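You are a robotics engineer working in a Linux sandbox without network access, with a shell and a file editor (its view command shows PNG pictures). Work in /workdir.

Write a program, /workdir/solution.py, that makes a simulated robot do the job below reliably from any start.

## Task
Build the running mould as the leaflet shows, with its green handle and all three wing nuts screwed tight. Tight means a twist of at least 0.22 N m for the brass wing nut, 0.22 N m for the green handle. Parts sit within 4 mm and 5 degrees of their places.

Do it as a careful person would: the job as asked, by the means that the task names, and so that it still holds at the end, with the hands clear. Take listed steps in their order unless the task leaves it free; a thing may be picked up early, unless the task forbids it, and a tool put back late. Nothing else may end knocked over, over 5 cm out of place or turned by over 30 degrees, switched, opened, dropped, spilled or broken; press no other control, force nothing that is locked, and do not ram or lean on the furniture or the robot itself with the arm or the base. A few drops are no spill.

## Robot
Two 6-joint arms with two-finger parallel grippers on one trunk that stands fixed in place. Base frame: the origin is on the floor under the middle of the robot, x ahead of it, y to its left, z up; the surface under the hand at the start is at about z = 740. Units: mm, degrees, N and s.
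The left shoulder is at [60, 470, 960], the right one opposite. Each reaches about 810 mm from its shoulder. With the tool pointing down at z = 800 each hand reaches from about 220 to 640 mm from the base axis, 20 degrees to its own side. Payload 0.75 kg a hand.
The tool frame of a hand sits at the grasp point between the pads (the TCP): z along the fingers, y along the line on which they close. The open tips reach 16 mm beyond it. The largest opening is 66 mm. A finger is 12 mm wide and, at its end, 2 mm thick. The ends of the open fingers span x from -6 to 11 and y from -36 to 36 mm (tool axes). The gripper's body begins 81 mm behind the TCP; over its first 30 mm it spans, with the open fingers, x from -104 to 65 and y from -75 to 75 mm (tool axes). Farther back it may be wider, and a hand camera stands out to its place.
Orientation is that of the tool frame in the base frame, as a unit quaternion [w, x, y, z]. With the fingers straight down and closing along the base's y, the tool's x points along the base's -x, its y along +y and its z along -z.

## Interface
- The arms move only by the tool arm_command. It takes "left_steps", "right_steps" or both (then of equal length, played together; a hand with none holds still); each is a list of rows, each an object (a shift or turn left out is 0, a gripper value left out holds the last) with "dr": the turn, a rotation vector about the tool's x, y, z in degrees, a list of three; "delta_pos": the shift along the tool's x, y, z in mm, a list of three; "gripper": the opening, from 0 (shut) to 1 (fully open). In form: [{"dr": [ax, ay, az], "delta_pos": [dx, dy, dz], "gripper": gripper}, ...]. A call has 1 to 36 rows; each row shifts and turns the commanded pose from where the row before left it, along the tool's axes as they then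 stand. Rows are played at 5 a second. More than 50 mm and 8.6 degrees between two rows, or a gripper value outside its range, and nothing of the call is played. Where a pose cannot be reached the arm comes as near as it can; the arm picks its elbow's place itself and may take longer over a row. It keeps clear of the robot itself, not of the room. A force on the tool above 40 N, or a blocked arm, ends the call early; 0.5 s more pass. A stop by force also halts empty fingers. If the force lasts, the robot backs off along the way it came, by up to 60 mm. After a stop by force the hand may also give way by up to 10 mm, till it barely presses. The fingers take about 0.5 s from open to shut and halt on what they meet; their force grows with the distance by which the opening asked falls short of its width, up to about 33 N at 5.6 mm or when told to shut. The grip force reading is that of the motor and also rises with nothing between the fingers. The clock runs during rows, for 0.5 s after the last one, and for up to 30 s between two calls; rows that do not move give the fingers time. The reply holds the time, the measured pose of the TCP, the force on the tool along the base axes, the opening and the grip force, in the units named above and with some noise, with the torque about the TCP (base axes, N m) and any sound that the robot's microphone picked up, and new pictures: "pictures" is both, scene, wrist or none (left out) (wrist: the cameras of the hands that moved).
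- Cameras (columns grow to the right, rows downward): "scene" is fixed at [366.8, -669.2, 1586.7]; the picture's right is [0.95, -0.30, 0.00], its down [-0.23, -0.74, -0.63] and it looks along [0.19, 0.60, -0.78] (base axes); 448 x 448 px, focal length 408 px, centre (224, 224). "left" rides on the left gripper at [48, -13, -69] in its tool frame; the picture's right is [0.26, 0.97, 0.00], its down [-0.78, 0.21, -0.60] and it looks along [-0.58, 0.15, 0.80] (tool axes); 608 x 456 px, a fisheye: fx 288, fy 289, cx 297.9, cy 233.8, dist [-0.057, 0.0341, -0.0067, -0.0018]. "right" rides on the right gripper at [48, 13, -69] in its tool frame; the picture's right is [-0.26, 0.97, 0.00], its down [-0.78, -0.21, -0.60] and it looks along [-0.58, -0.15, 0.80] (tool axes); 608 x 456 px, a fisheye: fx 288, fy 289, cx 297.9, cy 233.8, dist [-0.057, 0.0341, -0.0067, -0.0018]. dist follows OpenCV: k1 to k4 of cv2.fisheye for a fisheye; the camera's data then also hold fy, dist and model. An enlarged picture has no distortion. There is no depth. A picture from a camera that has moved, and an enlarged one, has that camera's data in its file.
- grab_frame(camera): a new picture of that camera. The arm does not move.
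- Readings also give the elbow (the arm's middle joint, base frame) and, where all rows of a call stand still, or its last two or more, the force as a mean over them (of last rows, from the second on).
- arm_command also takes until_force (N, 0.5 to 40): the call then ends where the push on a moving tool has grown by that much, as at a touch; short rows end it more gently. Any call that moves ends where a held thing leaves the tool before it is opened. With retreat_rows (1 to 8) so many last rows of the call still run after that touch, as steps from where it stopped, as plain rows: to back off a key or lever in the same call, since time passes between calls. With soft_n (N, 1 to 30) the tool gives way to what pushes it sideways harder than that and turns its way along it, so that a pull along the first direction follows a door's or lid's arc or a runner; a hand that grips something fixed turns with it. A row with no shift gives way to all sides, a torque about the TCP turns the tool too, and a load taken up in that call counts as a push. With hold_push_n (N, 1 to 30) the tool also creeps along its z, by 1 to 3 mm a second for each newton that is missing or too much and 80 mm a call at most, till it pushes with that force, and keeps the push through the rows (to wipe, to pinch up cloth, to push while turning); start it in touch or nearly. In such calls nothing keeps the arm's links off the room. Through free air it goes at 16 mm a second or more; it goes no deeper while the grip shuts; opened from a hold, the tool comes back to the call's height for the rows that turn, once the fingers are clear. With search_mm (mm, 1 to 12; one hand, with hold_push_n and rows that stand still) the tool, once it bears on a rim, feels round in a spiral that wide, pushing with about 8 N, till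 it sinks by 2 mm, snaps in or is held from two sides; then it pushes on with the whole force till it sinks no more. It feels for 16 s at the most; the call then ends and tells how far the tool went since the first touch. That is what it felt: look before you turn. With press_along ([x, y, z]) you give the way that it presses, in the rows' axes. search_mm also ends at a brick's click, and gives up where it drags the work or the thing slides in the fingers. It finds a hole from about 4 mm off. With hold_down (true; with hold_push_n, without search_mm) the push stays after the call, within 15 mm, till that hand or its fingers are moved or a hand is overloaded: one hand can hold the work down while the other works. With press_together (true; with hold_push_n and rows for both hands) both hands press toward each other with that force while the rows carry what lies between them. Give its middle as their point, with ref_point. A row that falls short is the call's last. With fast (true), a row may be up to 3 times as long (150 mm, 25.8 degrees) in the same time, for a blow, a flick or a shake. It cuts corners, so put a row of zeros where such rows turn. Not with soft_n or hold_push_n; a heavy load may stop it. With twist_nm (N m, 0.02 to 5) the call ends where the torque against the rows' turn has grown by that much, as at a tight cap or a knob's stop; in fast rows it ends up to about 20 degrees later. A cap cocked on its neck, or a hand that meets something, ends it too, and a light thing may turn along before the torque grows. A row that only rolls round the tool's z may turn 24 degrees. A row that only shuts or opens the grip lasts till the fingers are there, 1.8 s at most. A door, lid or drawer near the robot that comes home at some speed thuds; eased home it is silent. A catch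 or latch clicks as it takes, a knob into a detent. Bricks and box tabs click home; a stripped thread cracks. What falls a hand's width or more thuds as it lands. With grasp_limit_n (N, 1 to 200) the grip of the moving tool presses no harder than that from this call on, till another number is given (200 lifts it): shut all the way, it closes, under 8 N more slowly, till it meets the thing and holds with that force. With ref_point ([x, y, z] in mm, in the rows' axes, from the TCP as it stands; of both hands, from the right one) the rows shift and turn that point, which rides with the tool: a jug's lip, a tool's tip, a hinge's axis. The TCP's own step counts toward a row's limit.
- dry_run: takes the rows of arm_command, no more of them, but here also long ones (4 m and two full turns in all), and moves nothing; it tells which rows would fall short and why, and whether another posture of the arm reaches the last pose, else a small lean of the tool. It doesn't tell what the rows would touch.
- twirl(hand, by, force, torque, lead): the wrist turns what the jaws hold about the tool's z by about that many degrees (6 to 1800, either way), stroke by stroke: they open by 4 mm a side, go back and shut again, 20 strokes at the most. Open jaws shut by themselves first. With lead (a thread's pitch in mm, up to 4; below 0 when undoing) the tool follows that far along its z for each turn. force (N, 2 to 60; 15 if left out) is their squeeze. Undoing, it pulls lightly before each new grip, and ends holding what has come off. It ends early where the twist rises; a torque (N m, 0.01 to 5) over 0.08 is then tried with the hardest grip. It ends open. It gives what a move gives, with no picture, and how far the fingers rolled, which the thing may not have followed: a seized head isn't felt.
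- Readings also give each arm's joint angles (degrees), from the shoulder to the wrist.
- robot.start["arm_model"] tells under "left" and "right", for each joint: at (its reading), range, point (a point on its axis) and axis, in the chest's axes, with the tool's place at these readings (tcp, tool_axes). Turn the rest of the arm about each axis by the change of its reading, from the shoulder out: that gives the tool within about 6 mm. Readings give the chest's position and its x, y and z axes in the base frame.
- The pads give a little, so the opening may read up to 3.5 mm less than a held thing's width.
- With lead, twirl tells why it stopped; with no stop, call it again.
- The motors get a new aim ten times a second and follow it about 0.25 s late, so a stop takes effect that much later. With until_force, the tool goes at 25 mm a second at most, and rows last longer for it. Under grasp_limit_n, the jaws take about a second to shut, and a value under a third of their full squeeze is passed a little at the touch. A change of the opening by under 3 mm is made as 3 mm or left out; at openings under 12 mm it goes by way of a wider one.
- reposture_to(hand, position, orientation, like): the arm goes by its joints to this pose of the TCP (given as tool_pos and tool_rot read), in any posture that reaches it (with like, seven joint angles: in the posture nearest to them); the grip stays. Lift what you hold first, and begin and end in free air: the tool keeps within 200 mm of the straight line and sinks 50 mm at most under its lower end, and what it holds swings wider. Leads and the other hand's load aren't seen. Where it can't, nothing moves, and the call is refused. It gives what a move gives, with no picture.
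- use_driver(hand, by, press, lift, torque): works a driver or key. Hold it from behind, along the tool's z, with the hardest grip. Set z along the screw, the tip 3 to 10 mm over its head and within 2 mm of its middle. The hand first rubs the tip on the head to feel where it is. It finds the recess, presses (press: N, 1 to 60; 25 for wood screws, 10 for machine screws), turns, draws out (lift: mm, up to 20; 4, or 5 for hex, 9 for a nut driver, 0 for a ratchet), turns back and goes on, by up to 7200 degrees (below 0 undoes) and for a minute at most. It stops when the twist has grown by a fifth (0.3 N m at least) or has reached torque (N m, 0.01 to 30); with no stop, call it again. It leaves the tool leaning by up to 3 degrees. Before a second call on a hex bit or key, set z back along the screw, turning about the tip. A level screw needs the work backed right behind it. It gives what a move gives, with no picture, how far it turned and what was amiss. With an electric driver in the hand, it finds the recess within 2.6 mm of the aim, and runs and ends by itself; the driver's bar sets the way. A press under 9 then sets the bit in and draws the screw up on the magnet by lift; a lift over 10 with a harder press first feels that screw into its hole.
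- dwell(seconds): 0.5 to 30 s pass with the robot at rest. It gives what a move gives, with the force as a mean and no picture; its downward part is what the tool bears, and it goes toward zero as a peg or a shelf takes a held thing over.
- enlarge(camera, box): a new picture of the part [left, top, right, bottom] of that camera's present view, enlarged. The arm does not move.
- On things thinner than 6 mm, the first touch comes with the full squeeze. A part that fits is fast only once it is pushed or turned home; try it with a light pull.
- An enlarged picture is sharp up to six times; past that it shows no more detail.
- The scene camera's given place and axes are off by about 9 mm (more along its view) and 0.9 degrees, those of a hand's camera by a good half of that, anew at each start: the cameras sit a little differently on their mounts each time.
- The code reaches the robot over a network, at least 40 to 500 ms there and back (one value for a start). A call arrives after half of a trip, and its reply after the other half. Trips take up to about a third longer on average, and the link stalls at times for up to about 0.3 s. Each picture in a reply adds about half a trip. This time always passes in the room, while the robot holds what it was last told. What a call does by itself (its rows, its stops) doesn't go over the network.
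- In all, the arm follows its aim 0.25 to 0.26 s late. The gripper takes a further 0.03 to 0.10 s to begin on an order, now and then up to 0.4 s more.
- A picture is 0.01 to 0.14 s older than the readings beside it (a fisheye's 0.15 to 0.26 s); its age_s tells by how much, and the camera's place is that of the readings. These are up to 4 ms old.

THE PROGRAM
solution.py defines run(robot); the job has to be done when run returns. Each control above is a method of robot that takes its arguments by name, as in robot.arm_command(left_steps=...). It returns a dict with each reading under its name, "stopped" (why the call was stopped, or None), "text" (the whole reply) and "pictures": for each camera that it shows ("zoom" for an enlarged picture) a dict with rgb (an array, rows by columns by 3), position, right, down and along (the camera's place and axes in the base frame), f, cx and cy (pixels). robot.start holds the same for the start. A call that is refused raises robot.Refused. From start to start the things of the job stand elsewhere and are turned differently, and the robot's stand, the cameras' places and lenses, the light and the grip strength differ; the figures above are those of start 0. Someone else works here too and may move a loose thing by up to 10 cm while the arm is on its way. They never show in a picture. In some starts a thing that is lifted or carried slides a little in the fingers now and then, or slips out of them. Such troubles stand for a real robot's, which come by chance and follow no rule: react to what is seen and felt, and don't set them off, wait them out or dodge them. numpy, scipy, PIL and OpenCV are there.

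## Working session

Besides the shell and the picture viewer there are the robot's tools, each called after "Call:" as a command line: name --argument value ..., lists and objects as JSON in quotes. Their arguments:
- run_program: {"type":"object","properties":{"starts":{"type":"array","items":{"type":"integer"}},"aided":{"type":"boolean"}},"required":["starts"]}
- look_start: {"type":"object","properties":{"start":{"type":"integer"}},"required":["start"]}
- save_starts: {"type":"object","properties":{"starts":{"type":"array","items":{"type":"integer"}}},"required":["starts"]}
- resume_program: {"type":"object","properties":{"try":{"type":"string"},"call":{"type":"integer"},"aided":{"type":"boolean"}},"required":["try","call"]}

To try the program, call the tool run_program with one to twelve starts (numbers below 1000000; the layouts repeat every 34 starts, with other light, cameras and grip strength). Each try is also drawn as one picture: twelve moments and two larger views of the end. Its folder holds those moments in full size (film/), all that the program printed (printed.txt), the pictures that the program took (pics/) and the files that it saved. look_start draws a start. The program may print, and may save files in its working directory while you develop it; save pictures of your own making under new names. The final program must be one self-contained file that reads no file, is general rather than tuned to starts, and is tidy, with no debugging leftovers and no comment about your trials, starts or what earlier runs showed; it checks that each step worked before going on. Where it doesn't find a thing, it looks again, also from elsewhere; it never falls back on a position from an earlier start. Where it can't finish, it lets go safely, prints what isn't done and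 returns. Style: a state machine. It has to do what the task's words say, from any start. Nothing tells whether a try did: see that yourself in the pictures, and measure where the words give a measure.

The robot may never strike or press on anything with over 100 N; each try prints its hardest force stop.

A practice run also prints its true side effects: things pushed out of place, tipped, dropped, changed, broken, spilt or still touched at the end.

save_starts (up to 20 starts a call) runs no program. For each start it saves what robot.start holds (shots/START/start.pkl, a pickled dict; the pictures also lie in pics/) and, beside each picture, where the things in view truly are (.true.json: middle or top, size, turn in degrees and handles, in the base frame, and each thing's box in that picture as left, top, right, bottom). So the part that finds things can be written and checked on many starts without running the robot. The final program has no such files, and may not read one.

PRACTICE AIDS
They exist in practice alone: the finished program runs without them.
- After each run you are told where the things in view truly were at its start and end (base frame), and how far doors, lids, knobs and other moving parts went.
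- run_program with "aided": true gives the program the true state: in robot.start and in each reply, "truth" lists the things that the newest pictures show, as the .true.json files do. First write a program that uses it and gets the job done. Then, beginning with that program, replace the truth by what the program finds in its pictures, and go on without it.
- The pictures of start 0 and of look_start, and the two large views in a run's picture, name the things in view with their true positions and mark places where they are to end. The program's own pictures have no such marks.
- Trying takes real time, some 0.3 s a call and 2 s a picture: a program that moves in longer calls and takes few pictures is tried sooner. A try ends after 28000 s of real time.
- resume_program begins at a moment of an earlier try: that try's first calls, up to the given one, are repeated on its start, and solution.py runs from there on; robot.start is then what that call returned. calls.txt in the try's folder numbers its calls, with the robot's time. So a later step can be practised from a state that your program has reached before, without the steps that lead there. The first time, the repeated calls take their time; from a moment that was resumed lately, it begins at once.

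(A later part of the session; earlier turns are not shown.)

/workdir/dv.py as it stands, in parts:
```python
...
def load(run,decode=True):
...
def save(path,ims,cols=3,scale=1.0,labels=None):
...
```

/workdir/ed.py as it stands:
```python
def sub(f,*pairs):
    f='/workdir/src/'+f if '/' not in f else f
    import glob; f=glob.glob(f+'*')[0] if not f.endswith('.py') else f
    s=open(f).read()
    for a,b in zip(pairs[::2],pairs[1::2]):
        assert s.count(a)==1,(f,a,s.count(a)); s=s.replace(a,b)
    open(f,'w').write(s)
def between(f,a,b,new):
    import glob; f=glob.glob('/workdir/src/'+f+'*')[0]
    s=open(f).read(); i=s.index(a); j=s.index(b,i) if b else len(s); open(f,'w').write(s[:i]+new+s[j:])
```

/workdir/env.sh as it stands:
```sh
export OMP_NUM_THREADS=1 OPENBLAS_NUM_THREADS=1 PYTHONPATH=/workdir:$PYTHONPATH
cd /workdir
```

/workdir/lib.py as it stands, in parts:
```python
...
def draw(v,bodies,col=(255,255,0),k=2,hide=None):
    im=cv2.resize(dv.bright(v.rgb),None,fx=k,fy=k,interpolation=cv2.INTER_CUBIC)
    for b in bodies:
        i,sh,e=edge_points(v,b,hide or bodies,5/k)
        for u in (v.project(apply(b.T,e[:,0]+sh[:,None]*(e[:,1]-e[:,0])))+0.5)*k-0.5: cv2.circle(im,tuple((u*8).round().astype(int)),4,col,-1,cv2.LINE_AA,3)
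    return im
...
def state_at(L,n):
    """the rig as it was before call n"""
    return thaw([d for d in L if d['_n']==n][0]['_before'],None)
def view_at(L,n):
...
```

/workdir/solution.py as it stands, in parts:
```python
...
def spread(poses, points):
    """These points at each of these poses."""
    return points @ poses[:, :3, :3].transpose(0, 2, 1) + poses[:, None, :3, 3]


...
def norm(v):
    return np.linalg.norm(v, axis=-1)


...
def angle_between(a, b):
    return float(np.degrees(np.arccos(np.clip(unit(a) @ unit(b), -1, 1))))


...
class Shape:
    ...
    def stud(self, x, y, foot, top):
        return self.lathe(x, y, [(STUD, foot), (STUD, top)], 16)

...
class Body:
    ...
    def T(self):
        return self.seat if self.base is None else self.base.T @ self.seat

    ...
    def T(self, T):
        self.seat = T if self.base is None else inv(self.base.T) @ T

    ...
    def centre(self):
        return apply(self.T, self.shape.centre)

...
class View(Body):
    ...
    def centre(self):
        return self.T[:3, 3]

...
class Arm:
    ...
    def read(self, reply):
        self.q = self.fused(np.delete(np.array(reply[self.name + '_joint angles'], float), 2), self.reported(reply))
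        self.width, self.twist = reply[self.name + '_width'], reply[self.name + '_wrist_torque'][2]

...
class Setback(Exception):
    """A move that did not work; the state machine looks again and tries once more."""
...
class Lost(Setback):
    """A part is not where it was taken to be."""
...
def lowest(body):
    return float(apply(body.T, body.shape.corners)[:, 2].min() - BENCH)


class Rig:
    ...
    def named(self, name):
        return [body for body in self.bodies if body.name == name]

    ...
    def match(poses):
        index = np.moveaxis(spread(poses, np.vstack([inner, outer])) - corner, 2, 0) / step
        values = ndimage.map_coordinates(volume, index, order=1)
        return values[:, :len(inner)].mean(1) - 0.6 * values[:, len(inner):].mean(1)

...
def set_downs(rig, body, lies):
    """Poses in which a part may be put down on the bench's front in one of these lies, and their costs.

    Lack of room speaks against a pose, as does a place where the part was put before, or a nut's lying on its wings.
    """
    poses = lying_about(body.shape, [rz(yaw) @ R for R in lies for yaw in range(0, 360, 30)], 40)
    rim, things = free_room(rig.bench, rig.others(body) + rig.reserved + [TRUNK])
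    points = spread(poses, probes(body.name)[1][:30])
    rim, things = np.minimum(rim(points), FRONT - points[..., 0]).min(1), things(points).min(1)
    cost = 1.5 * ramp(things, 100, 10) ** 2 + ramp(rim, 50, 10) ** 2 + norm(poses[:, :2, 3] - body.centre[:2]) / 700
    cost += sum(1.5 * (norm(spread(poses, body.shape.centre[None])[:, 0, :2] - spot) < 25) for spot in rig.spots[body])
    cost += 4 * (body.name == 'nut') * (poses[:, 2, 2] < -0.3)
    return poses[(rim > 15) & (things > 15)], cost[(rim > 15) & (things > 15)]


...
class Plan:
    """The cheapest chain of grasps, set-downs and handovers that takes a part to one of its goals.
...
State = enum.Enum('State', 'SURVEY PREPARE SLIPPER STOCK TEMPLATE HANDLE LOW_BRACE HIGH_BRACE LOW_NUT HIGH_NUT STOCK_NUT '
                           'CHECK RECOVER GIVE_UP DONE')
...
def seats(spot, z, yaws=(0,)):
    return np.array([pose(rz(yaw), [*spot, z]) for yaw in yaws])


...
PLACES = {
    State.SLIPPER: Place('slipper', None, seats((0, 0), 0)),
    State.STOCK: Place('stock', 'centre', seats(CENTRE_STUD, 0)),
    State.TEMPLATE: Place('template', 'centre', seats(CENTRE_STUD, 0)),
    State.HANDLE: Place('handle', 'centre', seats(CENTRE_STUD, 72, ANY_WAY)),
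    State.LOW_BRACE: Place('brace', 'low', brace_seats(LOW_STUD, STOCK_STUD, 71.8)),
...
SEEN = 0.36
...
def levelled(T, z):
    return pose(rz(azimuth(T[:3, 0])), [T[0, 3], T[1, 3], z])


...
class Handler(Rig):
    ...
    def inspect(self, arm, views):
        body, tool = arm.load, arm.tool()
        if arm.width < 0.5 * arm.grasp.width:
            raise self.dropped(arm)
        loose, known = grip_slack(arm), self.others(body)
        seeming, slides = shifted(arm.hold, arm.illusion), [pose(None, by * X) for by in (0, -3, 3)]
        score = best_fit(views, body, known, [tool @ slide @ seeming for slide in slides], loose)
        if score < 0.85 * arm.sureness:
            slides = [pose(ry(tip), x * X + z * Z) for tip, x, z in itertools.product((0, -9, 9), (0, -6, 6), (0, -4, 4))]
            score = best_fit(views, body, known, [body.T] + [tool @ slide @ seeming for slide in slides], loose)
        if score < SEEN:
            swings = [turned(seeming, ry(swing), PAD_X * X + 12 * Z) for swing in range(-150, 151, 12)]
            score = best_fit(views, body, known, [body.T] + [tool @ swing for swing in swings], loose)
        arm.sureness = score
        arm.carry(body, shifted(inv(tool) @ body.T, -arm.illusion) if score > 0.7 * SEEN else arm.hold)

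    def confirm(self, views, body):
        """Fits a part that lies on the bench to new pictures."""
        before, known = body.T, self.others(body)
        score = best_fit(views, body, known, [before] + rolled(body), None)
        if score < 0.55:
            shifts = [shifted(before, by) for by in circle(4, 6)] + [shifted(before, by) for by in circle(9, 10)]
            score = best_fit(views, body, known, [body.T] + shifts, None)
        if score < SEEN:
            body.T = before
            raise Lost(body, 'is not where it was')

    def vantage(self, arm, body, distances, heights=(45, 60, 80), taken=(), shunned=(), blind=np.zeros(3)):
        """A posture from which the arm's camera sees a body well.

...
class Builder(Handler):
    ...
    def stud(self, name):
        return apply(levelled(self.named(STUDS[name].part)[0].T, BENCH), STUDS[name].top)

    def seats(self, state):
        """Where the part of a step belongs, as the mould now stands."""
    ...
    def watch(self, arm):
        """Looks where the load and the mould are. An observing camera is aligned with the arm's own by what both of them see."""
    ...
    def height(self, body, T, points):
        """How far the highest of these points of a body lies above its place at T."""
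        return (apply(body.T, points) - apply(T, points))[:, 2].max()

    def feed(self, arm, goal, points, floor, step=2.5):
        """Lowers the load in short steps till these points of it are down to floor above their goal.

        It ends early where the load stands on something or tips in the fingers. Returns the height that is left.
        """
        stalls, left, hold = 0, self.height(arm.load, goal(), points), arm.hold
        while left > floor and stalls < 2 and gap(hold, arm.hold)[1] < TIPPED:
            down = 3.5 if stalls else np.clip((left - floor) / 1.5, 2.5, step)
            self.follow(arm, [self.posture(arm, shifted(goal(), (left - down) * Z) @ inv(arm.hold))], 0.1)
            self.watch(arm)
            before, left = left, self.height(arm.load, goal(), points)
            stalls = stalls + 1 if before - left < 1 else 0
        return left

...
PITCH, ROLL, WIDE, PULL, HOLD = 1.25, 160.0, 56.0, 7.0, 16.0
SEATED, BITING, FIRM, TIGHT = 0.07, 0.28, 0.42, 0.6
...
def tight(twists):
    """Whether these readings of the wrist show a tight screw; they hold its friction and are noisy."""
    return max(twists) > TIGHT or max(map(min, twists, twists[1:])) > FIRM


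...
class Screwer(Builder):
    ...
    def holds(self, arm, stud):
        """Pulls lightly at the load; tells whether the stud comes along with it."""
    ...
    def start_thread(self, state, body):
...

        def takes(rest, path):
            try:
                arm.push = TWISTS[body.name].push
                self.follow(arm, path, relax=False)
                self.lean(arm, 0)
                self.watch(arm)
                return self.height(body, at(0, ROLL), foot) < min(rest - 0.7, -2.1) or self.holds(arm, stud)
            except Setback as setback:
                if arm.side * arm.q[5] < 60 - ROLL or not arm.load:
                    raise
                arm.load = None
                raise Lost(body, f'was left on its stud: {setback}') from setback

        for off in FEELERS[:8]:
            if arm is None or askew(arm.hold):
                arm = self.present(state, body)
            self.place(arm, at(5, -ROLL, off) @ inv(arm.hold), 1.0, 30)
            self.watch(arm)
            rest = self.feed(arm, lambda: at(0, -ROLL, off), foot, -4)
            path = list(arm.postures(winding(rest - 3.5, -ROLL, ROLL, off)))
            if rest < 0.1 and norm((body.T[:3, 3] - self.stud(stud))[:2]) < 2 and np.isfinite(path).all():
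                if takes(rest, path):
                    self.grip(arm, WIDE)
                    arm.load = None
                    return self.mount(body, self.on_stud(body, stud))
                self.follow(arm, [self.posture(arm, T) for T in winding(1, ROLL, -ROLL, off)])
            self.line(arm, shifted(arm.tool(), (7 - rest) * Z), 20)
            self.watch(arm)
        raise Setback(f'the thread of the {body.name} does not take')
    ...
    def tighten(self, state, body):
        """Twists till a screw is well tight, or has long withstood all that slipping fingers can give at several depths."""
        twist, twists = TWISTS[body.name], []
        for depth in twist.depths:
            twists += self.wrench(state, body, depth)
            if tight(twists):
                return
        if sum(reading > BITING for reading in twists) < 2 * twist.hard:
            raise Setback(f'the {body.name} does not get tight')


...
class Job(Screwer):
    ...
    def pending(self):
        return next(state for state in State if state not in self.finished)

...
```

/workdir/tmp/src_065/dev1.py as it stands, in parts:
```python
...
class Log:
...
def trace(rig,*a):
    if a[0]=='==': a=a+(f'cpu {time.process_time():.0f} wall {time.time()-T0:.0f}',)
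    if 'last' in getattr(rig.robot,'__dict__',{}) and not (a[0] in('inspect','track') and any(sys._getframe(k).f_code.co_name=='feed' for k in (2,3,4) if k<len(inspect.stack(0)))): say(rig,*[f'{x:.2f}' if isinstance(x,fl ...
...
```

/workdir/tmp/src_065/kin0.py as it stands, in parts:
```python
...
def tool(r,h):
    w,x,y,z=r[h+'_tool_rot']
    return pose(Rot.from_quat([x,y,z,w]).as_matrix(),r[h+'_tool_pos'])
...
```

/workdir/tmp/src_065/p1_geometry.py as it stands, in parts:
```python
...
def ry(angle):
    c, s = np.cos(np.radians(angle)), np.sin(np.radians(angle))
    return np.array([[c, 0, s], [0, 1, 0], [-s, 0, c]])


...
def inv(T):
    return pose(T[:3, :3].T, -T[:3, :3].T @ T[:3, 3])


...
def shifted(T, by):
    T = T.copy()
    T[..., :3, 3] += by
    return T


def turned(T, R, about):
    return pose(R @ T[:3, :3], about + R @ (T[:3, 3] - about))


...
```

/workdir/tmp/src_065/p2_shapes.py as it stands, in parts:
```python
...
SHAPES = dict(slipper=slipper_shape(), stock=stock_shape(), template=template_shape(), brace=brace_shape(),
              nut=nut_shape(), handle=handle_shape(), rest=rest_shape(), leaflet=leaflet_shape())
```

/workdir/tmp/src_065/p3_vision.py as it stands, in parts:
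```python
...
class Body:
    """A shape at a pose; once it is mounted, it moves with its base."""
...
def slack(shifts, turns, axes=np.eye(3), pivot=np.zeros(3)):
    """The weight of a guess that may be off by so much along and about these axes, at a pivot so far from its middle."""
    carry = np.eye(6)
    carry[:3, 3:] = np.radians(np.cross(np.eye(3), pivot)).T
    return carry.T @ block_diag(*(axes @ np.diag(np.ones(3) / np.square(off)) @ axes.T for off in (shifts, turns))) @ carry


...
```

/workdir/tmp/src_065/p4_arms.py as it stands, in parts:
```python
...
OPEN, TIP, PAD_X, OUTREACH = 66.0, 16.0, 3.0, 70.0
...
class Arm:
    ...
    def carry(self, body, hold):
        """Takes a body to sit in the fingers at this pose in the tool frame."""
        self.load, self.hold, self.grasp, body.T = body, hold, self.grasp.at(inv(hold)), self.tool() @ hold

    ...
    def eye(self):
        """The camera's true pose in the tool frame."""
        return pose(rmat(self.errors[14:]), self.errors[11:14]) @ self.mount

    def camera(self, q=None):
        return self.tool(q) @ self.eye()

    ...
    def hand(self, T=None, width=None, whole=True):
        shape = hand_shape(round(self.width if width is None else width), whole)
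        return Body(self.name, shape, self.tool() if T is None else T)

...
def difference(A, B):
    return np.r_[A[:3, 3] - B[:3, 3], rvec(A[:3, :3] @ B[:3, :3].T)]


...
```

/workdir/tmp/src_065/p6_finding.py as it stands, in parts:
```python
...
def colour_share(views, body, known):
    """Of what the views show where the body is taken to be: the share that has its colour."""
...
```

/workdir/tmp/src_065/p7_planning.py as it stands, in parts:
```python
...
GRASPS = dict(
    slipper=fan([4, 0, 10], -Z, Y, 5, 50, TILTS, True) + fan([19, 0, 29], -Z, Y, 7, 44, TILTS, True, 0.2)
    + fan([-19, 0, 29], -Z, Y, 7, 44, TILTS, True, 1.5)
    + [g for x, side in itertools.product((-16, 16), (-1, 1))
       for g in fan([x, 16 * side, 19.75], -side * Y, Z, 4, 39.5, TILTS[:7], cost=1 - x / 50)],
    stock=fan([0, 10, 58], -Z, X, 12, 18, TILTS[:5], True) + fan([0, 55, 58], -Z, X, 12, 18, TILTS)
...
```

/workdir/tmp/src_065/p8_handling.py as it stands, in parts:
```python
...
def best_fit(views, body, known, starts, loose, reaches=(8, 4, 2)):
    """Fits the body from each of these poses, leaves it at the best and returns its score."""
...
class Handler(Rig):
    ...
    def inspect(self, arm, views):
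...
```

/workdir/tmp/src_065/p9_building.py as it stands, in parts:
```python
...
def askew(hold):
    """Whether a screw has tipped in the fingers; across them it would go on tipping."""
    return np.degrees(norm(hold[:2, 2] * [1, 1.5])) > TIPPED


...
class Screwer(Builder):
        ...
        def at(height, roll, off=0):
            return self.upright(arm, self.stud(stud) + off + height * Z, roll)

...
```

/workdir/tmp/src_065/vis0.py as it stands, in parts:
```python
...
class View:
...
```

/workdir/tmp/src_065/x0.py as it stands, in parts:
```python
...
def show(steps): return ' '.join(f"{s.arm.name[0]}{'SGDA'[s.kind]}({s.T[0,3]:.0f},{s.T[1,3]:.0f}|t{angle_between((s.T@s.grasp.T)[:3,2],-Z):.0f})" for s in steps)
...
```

```bash
. /workdir/env.sh; cd /workdir; cat > t_z.py <<'E'
from lib import *
import lib, json, cv2
lib.trace=lambda r,*a: print('   ',*a)
L=dv.load('064_start77',False)
rig=state_at(L,1000); rig.robot=Log.__new__(Log); arm=rig.arms[1]; nut=Body('nut',SHAPES['nut'],np.eye(4)); rig.bodies=[nut]
def view(n):
    p=json.load(open(f'runs/065_start623627/pics/{n}_right.json')); p['rgb']=cv2.imread(f'runs/065_start623627/pics/{n}_right.png')[...,::-1].copy()
    v=View(p,arm.camera(),[arm.hand(whole=False)]); v.arm,v.q,v.width=arm,arm.q,39.5; return v
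g=GRASPS['nut'][0]; arm.width=39.5
arm.grasp,arm.sureness,arm.illusion=g,0.55,np.zeros(3); arm.carry(nut,inv(g.T))
for n in (1241,1244,1255,1258,1261,1266):
    v=view(n); starts=[arm.tool()@shifted(turned(inv(g.T),ry(t),PAD_X*X+12*Z),[x,y,0]) for x in (-6,-3,0,3,6) for y in (-6,-3,0,3,6) for t in (-45,-30,-15,0,15,30)]
    s=best_fit([v],nut,[],starts,slack(3,6)); print(n,round(s,2),difference(inv(arm.tool())@nut.T,inv(g.T)))
    if n==1244: H=inv(arm.tool())@nut.T
E
timeout 300 python t_z.py; grep -n "def carry" -A12 src/p4*.py
```

```text
1241 0.64 [-4.26 -7.6   3.26 -0.3  -0.43  0.73]
1244 0.75 [-4.36 -7.53  3.62 -0.82 -0.07  0.58]
1255 0.69 [-4.19 -7.77  3.65  0.34  1.07  0.92]
1258 0.17 [ -8.94  -6.24  -1.84   1.2  -16.89   3.07]
1261 0.18 [-13.85  -6.1   -3.9   -1.16 -49.57  -2.47]
1266 0.15 [-11.93  -5.79  -5.2   -5.88 -42.44   1.63]
80:    def carry(self, body, hold):
81-        """Takes a body to sit in the fingers at this pose in the tool frame."""
82-        self.load, self.hold, self.grasp, body.T = body, hold, self.grasp.at(inv(hold)), self.tool() @ hold
83-
84-    def base(self):
85-        tilt = rmat([*self.errors[9:11], 0])
86-        return pose(tilt, self.shoulder + self.errors[6:9] - tilt @ self.shoulder)
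87-
88-    def tool(self, q=None):
89-        """Where the tool truly is at these readings."""
90-        return self.base() @ self.chain((self.q if q is None else q) + self.errors[:6])[2]
91-
92-    def eye(self):
```

```bash
. /workdir/env.sh; cd /workdir; cat > t_z.py <<'E'
from lib import *
import lib, json, cv2
lib.trace=lambda r,*a: print('   ',*a)
L=dv.load('064_start77',False)
rig=state_at(L,1000); rig.robot=Log.__new__(Log); arm=rig.arms[1]; nut=Body('nut',SHAPES['nut'],np.eye(4)); rig.bodies=[nut]
def view(n):
    p=json.load(open(f'runs/065_start623627/pics/{n}_right.json')); p['rgb']=cv2.imread(f'runs/065_start623627/pics/{n}_right.png')[...,::-1].copy()
    v=View(p,shifted(arm.camera(),arm.tool()[:3,:3]@[4.3,7.55,-3.6]),[arm.hand(whole=False)]); v.arm,v.q,v.width=arm,arm.q,39.5; return v
g=GRASPS['nut'][0]; arm.width=39.5
arm.grasp,arm.sureness,arm.illusion=g,0.55,np.zeros(3); arm.carry(nut,inv(g.T)); ims=[]
for n in (1244,1255,1258,1261,1266):
    v=view(n); print(n,end=''); rig.inspect(arm,[v]); print('      hold',difference(arm.hold,inv(g.T)),askew(arm.hold))
    ims.append(draw(v,[nut],k=3)[450:850,680:1080])
    if n>1256:
        tw=nut.at(nut.T); starts=[arm.tool()@shifted(turned(inv(g.T),ry(t),PAD_X*X+12*Z),[x,0,z]) for x in (-6,-3,0,3,6) for z in (-6,-3,0,3) for t in range(-60,61,12)]
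        s=best_fit([v],tw,[],starts,slack(2,6)); print('      wide',round(s,2),difference(inv(arm.tool())@tw.T,inv(g.T)),colour_share([v],tw,[])); ims.append(draw(v,[tw],k=3)[450:850,680:1080])
dv.save('tmp/a.png',ims,4)
E
timeout 300 python t_z.py; for p in nut handle; do cat runs/05[48]_*/trace.txt runs/064_*/trace.txt | grep "inspect $p" | awk '{print $4}' | sort -n | awk -v p=$p '{a[NR]=$1} END {printf "%s n=%d: ",p,NR; for(i=1;i<=14;i++) printf "%s ",a[i]; print "... 5%",a[int(NR*0.05)],"med",a[int(NR/2)]}'; done; cat runs/05[48]_*/trace.txt runs/064_*/trace.txt | grep -B2 "\] thread" | grep inspect | awk '{print $4}' | sort -n | head -8 | tr '\n' ' '
```

```text
1244    inspect nut 0.74 [-0.07 -0.06  0.24 -0.42  0.74  0.55] 39.5 [0. 0. 0.]
      hold [-0.07 -0.06  0.24 -0.42  0.74  0.55] False
1255    inspect nut 0.70 [ 0.03 -0.15  0.05  0.59  0.39  0.16] 39.5 [0. 0. 0.]
      hold [-0.04 -0.21  0.29  0.17  1.12  0.71] False
1258    inspect nut 0.24 [ -8.58   0.11  -1.37  -2.67 -10.2    1.77] 39.5 [0. 0. 0.]
      hold [-0.04 -0.21  0.29  0.17  1.12  0.71] False
      wide 0.64 [ -9.23   0.27  -8.81  -2.12 -36.11   3.39] 0.8568789499270784
1261    inspect nut 0.24 [-10.01  -1.    -2.92   0.6   -8.66   0.95] 39.5 [0. 0. 0.]
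      hold [-0.04 -0.21  0.29  0.17  1.12  0.71] False
      wide 0.59 [ -9.49   0.26  -8.3   -2.67 -35.77   3.27] 0.8343866472208717
1266    inspect nut 0.21 [-5.38 -0.11 -5.72  0.98 -1.35 -1.27] 39.5 [0. 0. 0.]
      hold [-0.04 -0.21  0.29  0.17  1.12  0.71] False
      wide 0.57 [-10.72   0.35 -11.61  -2.76 -45.     3.4 ] 0.8012963863231243
nut n=1165: 0.34 0.37 0.38 0.40 0.42 0.43 0.50 0.51 0.54 0.54 0.56 0.56 0.57 0.57 ... 5% 0.61 med 0.76
handle n=347: 0.47 0.57 0.63 0.64 0.66 0.66 0.67 0.67 0.67 0.67 0.67 0.67 0.67 0.67 ... 5% 0.68 med 0.79
0.58 0.63 0.67 0.67 0.67 0.68 0.68 0.68 
```

View /workdir/tmp/a.png

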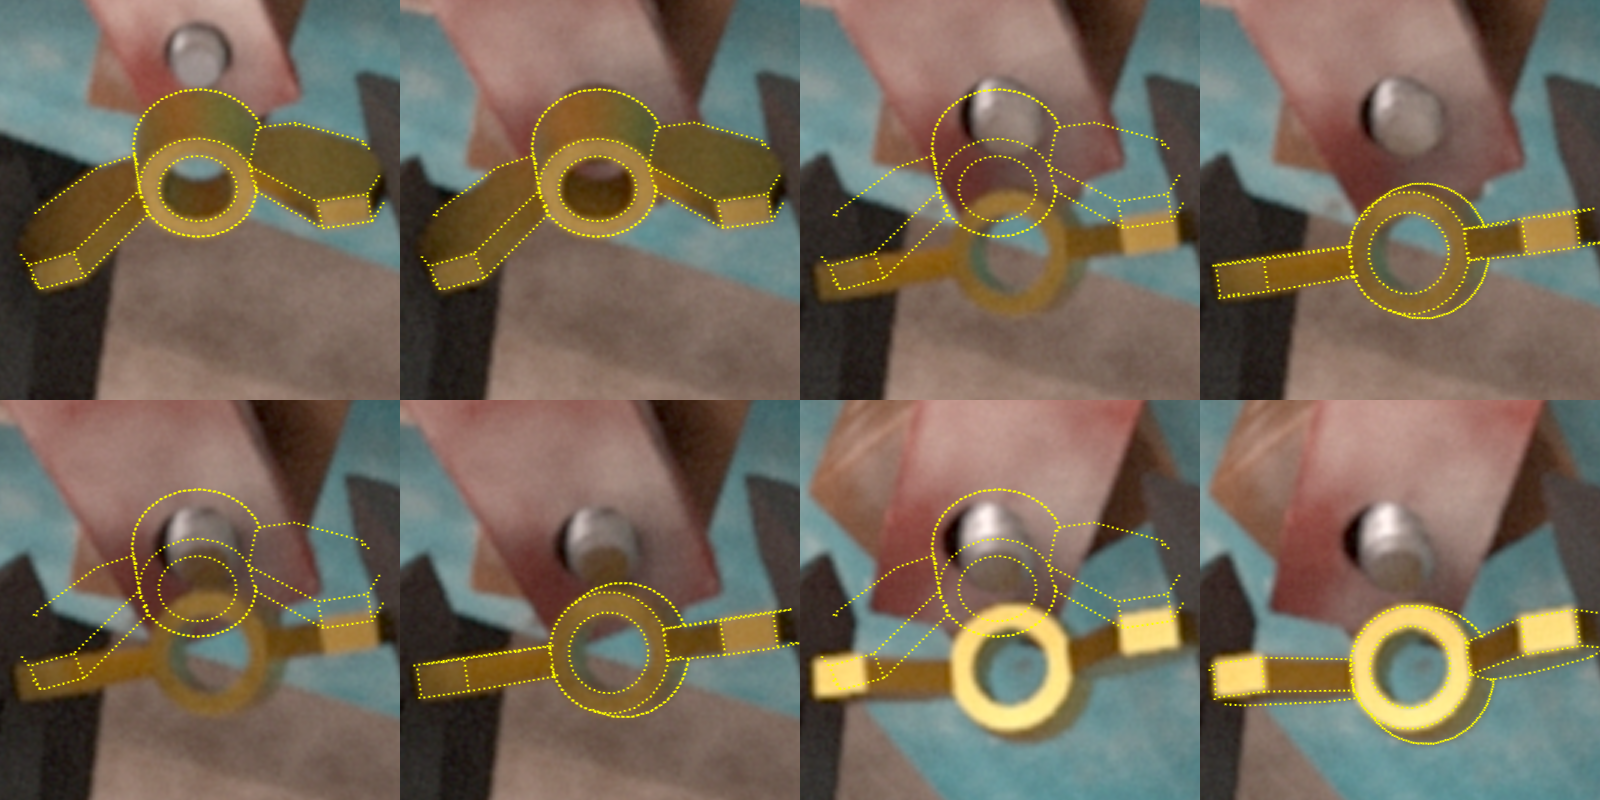

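```bash
. /workdir/env.sh; cd /workdir; cp solution.py tmp/solution_065.py; python - <<'E'
from ed import *
sub('p8',"""            swings = [turned(seeming, ry(swing), PAD_X * X + 12 * Z) for swing in range(-150, 151, 12)]
""","""            swings = [turned(seeming, ry(swing), PAD_X * X + z * Z) for z in (12, 6) for swing in range(-150, 151, 12)]
""","""            body.T = before
            raise Lost(body, 'is not where it was')
""","""            body.T = before
            raise Lost(body, 'is not where it was')
        if body.name == 'nut' and angle_between(body.T[:3, 2], Z) < 4:
            body.T = turned(body.T, levelled(body.T, 0)[:3, :3] @ body.T[:3, :3].T, body.centre)
""","Fits a part that lies on the bench to new pictures.","Fits a part that lies on the bench to new pictures; a nut that stands is taken to stand level.")
sub('p7',"""    cost += sum(1.5 * (norm(spread(poses, body.shape.centre[None])[:, 0, :2] - spot) < 25) for spot in rig.spots[body])
""","""    cost += 1.5 * sum(norm(spread(poses, body.shape.centre[None])[:, 0, :2] - spot) < 25 for spot in rig.spots[body]) ** 2
""")
sub('p9_',"""                return self.height(body, at(0, ROLL), foot) < min(rest - 0.7, -2.1) or self.holds(arm, stud)
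""","""                return centred() and self.height(body, at(0, ROLL), foot) < min(rest - 0.7, -2.1) or self.holds(arm, stud)
""","""        def takes(rest, path):
""","""        def centred():
            return arm.sureness > SEEN and norm((body.T[:3, 3] - self.stud(stud))[:2]) < 2

        def takes(rest, path):
""","if rest < 0.1 and norm((body.T[:3, 3] - self.stud(stud))[:2]) < 2 and np.isfinite(path).all():","if rest < 0.1 and centred() and np.isfinite(path).all():",
"""            self.watch(arm)
        raise Setback(f'the thread of""","""            self.watch(arm)
            if arm.sureness < SEEN:
                raise Setback(f'the {body.name} is not seen in the fingers as it was gripped')
        raise Setback(f'the thread of""",
"""            if tight(twists):
                return
        if sum(reading > BITING for reading in twists) < 2 * twist.hard:
            raise Setback(f'the {body.name} does not get tight')""","""            if tight(twists):
                break
        if not tight(twists) and sum(reading > BITING for reading in twists) < 2 * twist.hard:
            raise Setback(f'the {body.name} does not get tight')
        print(f'{state.name}: screwed down; the wrist read up to {max(twists):.2f} N m')""")
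E
timeout 300 python t_z.py | grep -v wide
cat > t_z2.py <<'E'
from lib import *
import lib
lib.trace=lambda r,*a: None
L=dv.load('064_start77')
n=[d['_n'] for d in L if d['_name']=='grab_frame' and d['_n']<=1187][-1]
v,rig=view_at(L,n); rig.robot=Log.__new__(Log); b=[b for b in rig.named('nut') if not b.base][0]
c=b.T.copy(); rig.confirm([v],b); print(b.T.round(2),lowest(b))
for k in range(3):
    p=Plan(rig,b,rig.seats(State.STOCK_NUT)); print(round(p.total,1),show(p.steps)); rig.spots[b].append(b.centre[:2])
# how far off centre threads were when they took, in the logged runs
import re
out=[]
for run in sorted(r.split('/')[-1] for r in glob.glob('runs/064_*')):
    L=dv.load(run,False)
    for line in open(f'runs/{run}/trace.txt'):
        m=re.match(r'\[(\d+)\] thread',line)
        if m:
            rig=state_at(L,int(m[1])+1); a=[a for a in rig.arms if a.load][0]
            out.append((round(float(norm((a.load.T[:3,3]-rig.stud(PLACES[rig.pending()].stud))[:2])),1),round(float(a.sureness),2)))
print(sorted(out)[::-1][:12],len(out),min(o[1] for o in out))
E
timeout 300 python t_z2.py
```

```text
1244    inspect nut 0.74 [-0.07 -0.06  0.24 -0.42  0.74  0.55] 39.5 [0. 0. 0.]
      hold [-0.07 -0.06  0.24 -0.42  0.74  0.55] False
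1255    inspect nut 0.70 [ 0.03 -0.15  0.05  0.59  0.39  0.16] 39.5 [0. 0. 0.]
      hold [-0.04 -0.21  0.29  0.17  1.12  0.71] False
1258    inspect nut 0.35 [-10.16   0.34 -10.04   0.25 -46.86  -1.41] 39.5 [0. 0. 0.]
      hold [-10.2    0.13  -9.75   0.13 -45.74  -0.67] True
1261    inspect nut 0.36 [ 0.42 -0.08  0.78 -0.39  4.95  0.52] 39.5 [0. 0. 0.]
      hold [ -9.78   0.05  -8.97  -0.06 -40.8   -0.02] True
1266    inspect nut 0.47 [-0.8   0.27 -2.66 -2.07 -2.4   0.81] 39.5 [0. 0. 0.]
      hold [-10.58   0.32 -11.63  -1.75 -43.19   1.5 ] True
[[  -0.87    0.5    -0.    379.8 ]
 [  -0.5    -0.87   -0.   -159.82]
 [   0.     -0.      1.    739.96]
 [   0.      0.      0.      1.  ]] -0.03566457005183565
9.5 lS(380,-160|t35) lD(500,240|t35) lD(500,240|t0) lG(515,103|t0)
9.5 lS(380,-160|t35) lD(500,240|t35) lD(500,240|t0) lG(515,103|t0)
9.5 lS(380,-160|t35) lD(500,240|t35) lD(500,240|t0) lG(515,103|t0)
[(1.1, 0.75), (0.8, 0.8), (0.8, 0.77), (0.8, 0.68), (0.7, 0.78), (0.7, 0.77), (0.7, 0.74), (0.6, 0.82), (0.6, 0.77), (0.6, 0.76), (0.6, 0.73), (0.6, 0.71)] 43 0.68
```

```bash
. /workdir/env.sh; cd /workdir; rm -rf tmp/src_066; cp -r src tmp/src_066; python final.py solution.py; diff tmp/solution_065.py solution.py; python -c "import solution; print(solution.run)"
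```

```text
undefined set()
2929 lines; over 132: 0 max 132
1485c1485
<     cost += sum(1.5 * (norm(spread(poses, body.shape.centre[None])[:, 0, :2] - spot) < 25) for spot in rig.spots[body])
---
>     cost += 1.5 * sum(norm(spread(poses, body.shape.centre[None])[:, 0, :2] - spot) < 25 for spot in rig.spots[body]) ** 2
1906c1906
<             swings = [turned(seeming, ry(swing), PAD_X * X + 12 * Z) for swing in range(-150, 151, 12)]
---
>             swings = [turned(seeming, ry(swing), PAD_X * X + z * Z) for z in (12, 6) for swing in range(-150, 151, 12)]
1912c1912
<         """Fits a part that lies on the bench to new pictures."""
---
>         """Fits a part that lies on the bench to new pictures; a nut that stands is taken to stand level."""
1920a1921,1922
>         if body.name == 'nut' and angle_between(body.T[:3, 2], Z) < 4:
>             body.T = turned(body.T, levelled(body.T, 0)[:3, :3] @ body.T[:3, :3].T, body.centre)
2461a2464,2466
>         def centred():
>             return arm.sureness > SEEN and norm((body.T[:3, 3] - self.stud(stud))[:2]) < 2
> 
2468c2473
<                 return self.height(body, at(0, ROLL), foot) < min(rest - 0.7, -2.1) or self.holds(arm, stud)
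---
>                 return centred() and self.height(body, at(0, ROLL), foot) < min(rest - 0.7, -2.1) or self.holds(arm, stud)
2482c2487
<             if rest < 0.1 and norm((body.T[:3, 3] - self.stud(stud))[:2]) < 2 and np.isfinite(path).all():
---
>             if rest < 0.1 and centred() and np.isfinite(path).all():
2489a2495,2496
>             if arm.sureness < SEEN:
>                 raise Setback(f'the {body.name} is not seen in the fingers as it was gripped')
2672,2673c2679,2680
<                 return
<         if sum(reading > BITING for reading in twists) < 2 * twist.hard:
---
>                 break
>         if not tight(twists) and sum(reading > BITING for reading in twists) < 2 * twist.hard:
2674a2682
>         print(f'{state.name}: screwed down; the wrist read up to {max(twists):.2f} N m')
<function run at 0x7f20418707c0>
```

```bash
. /workdir/env.sh; cd /workdir; ls -la solution.py; python -c "import ast;ast.parse(open('solution.py').read());print('ok')"
```

```text
-rw-r--r-- 1 agent agent 148046 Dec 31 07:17 solution.py
ok
```

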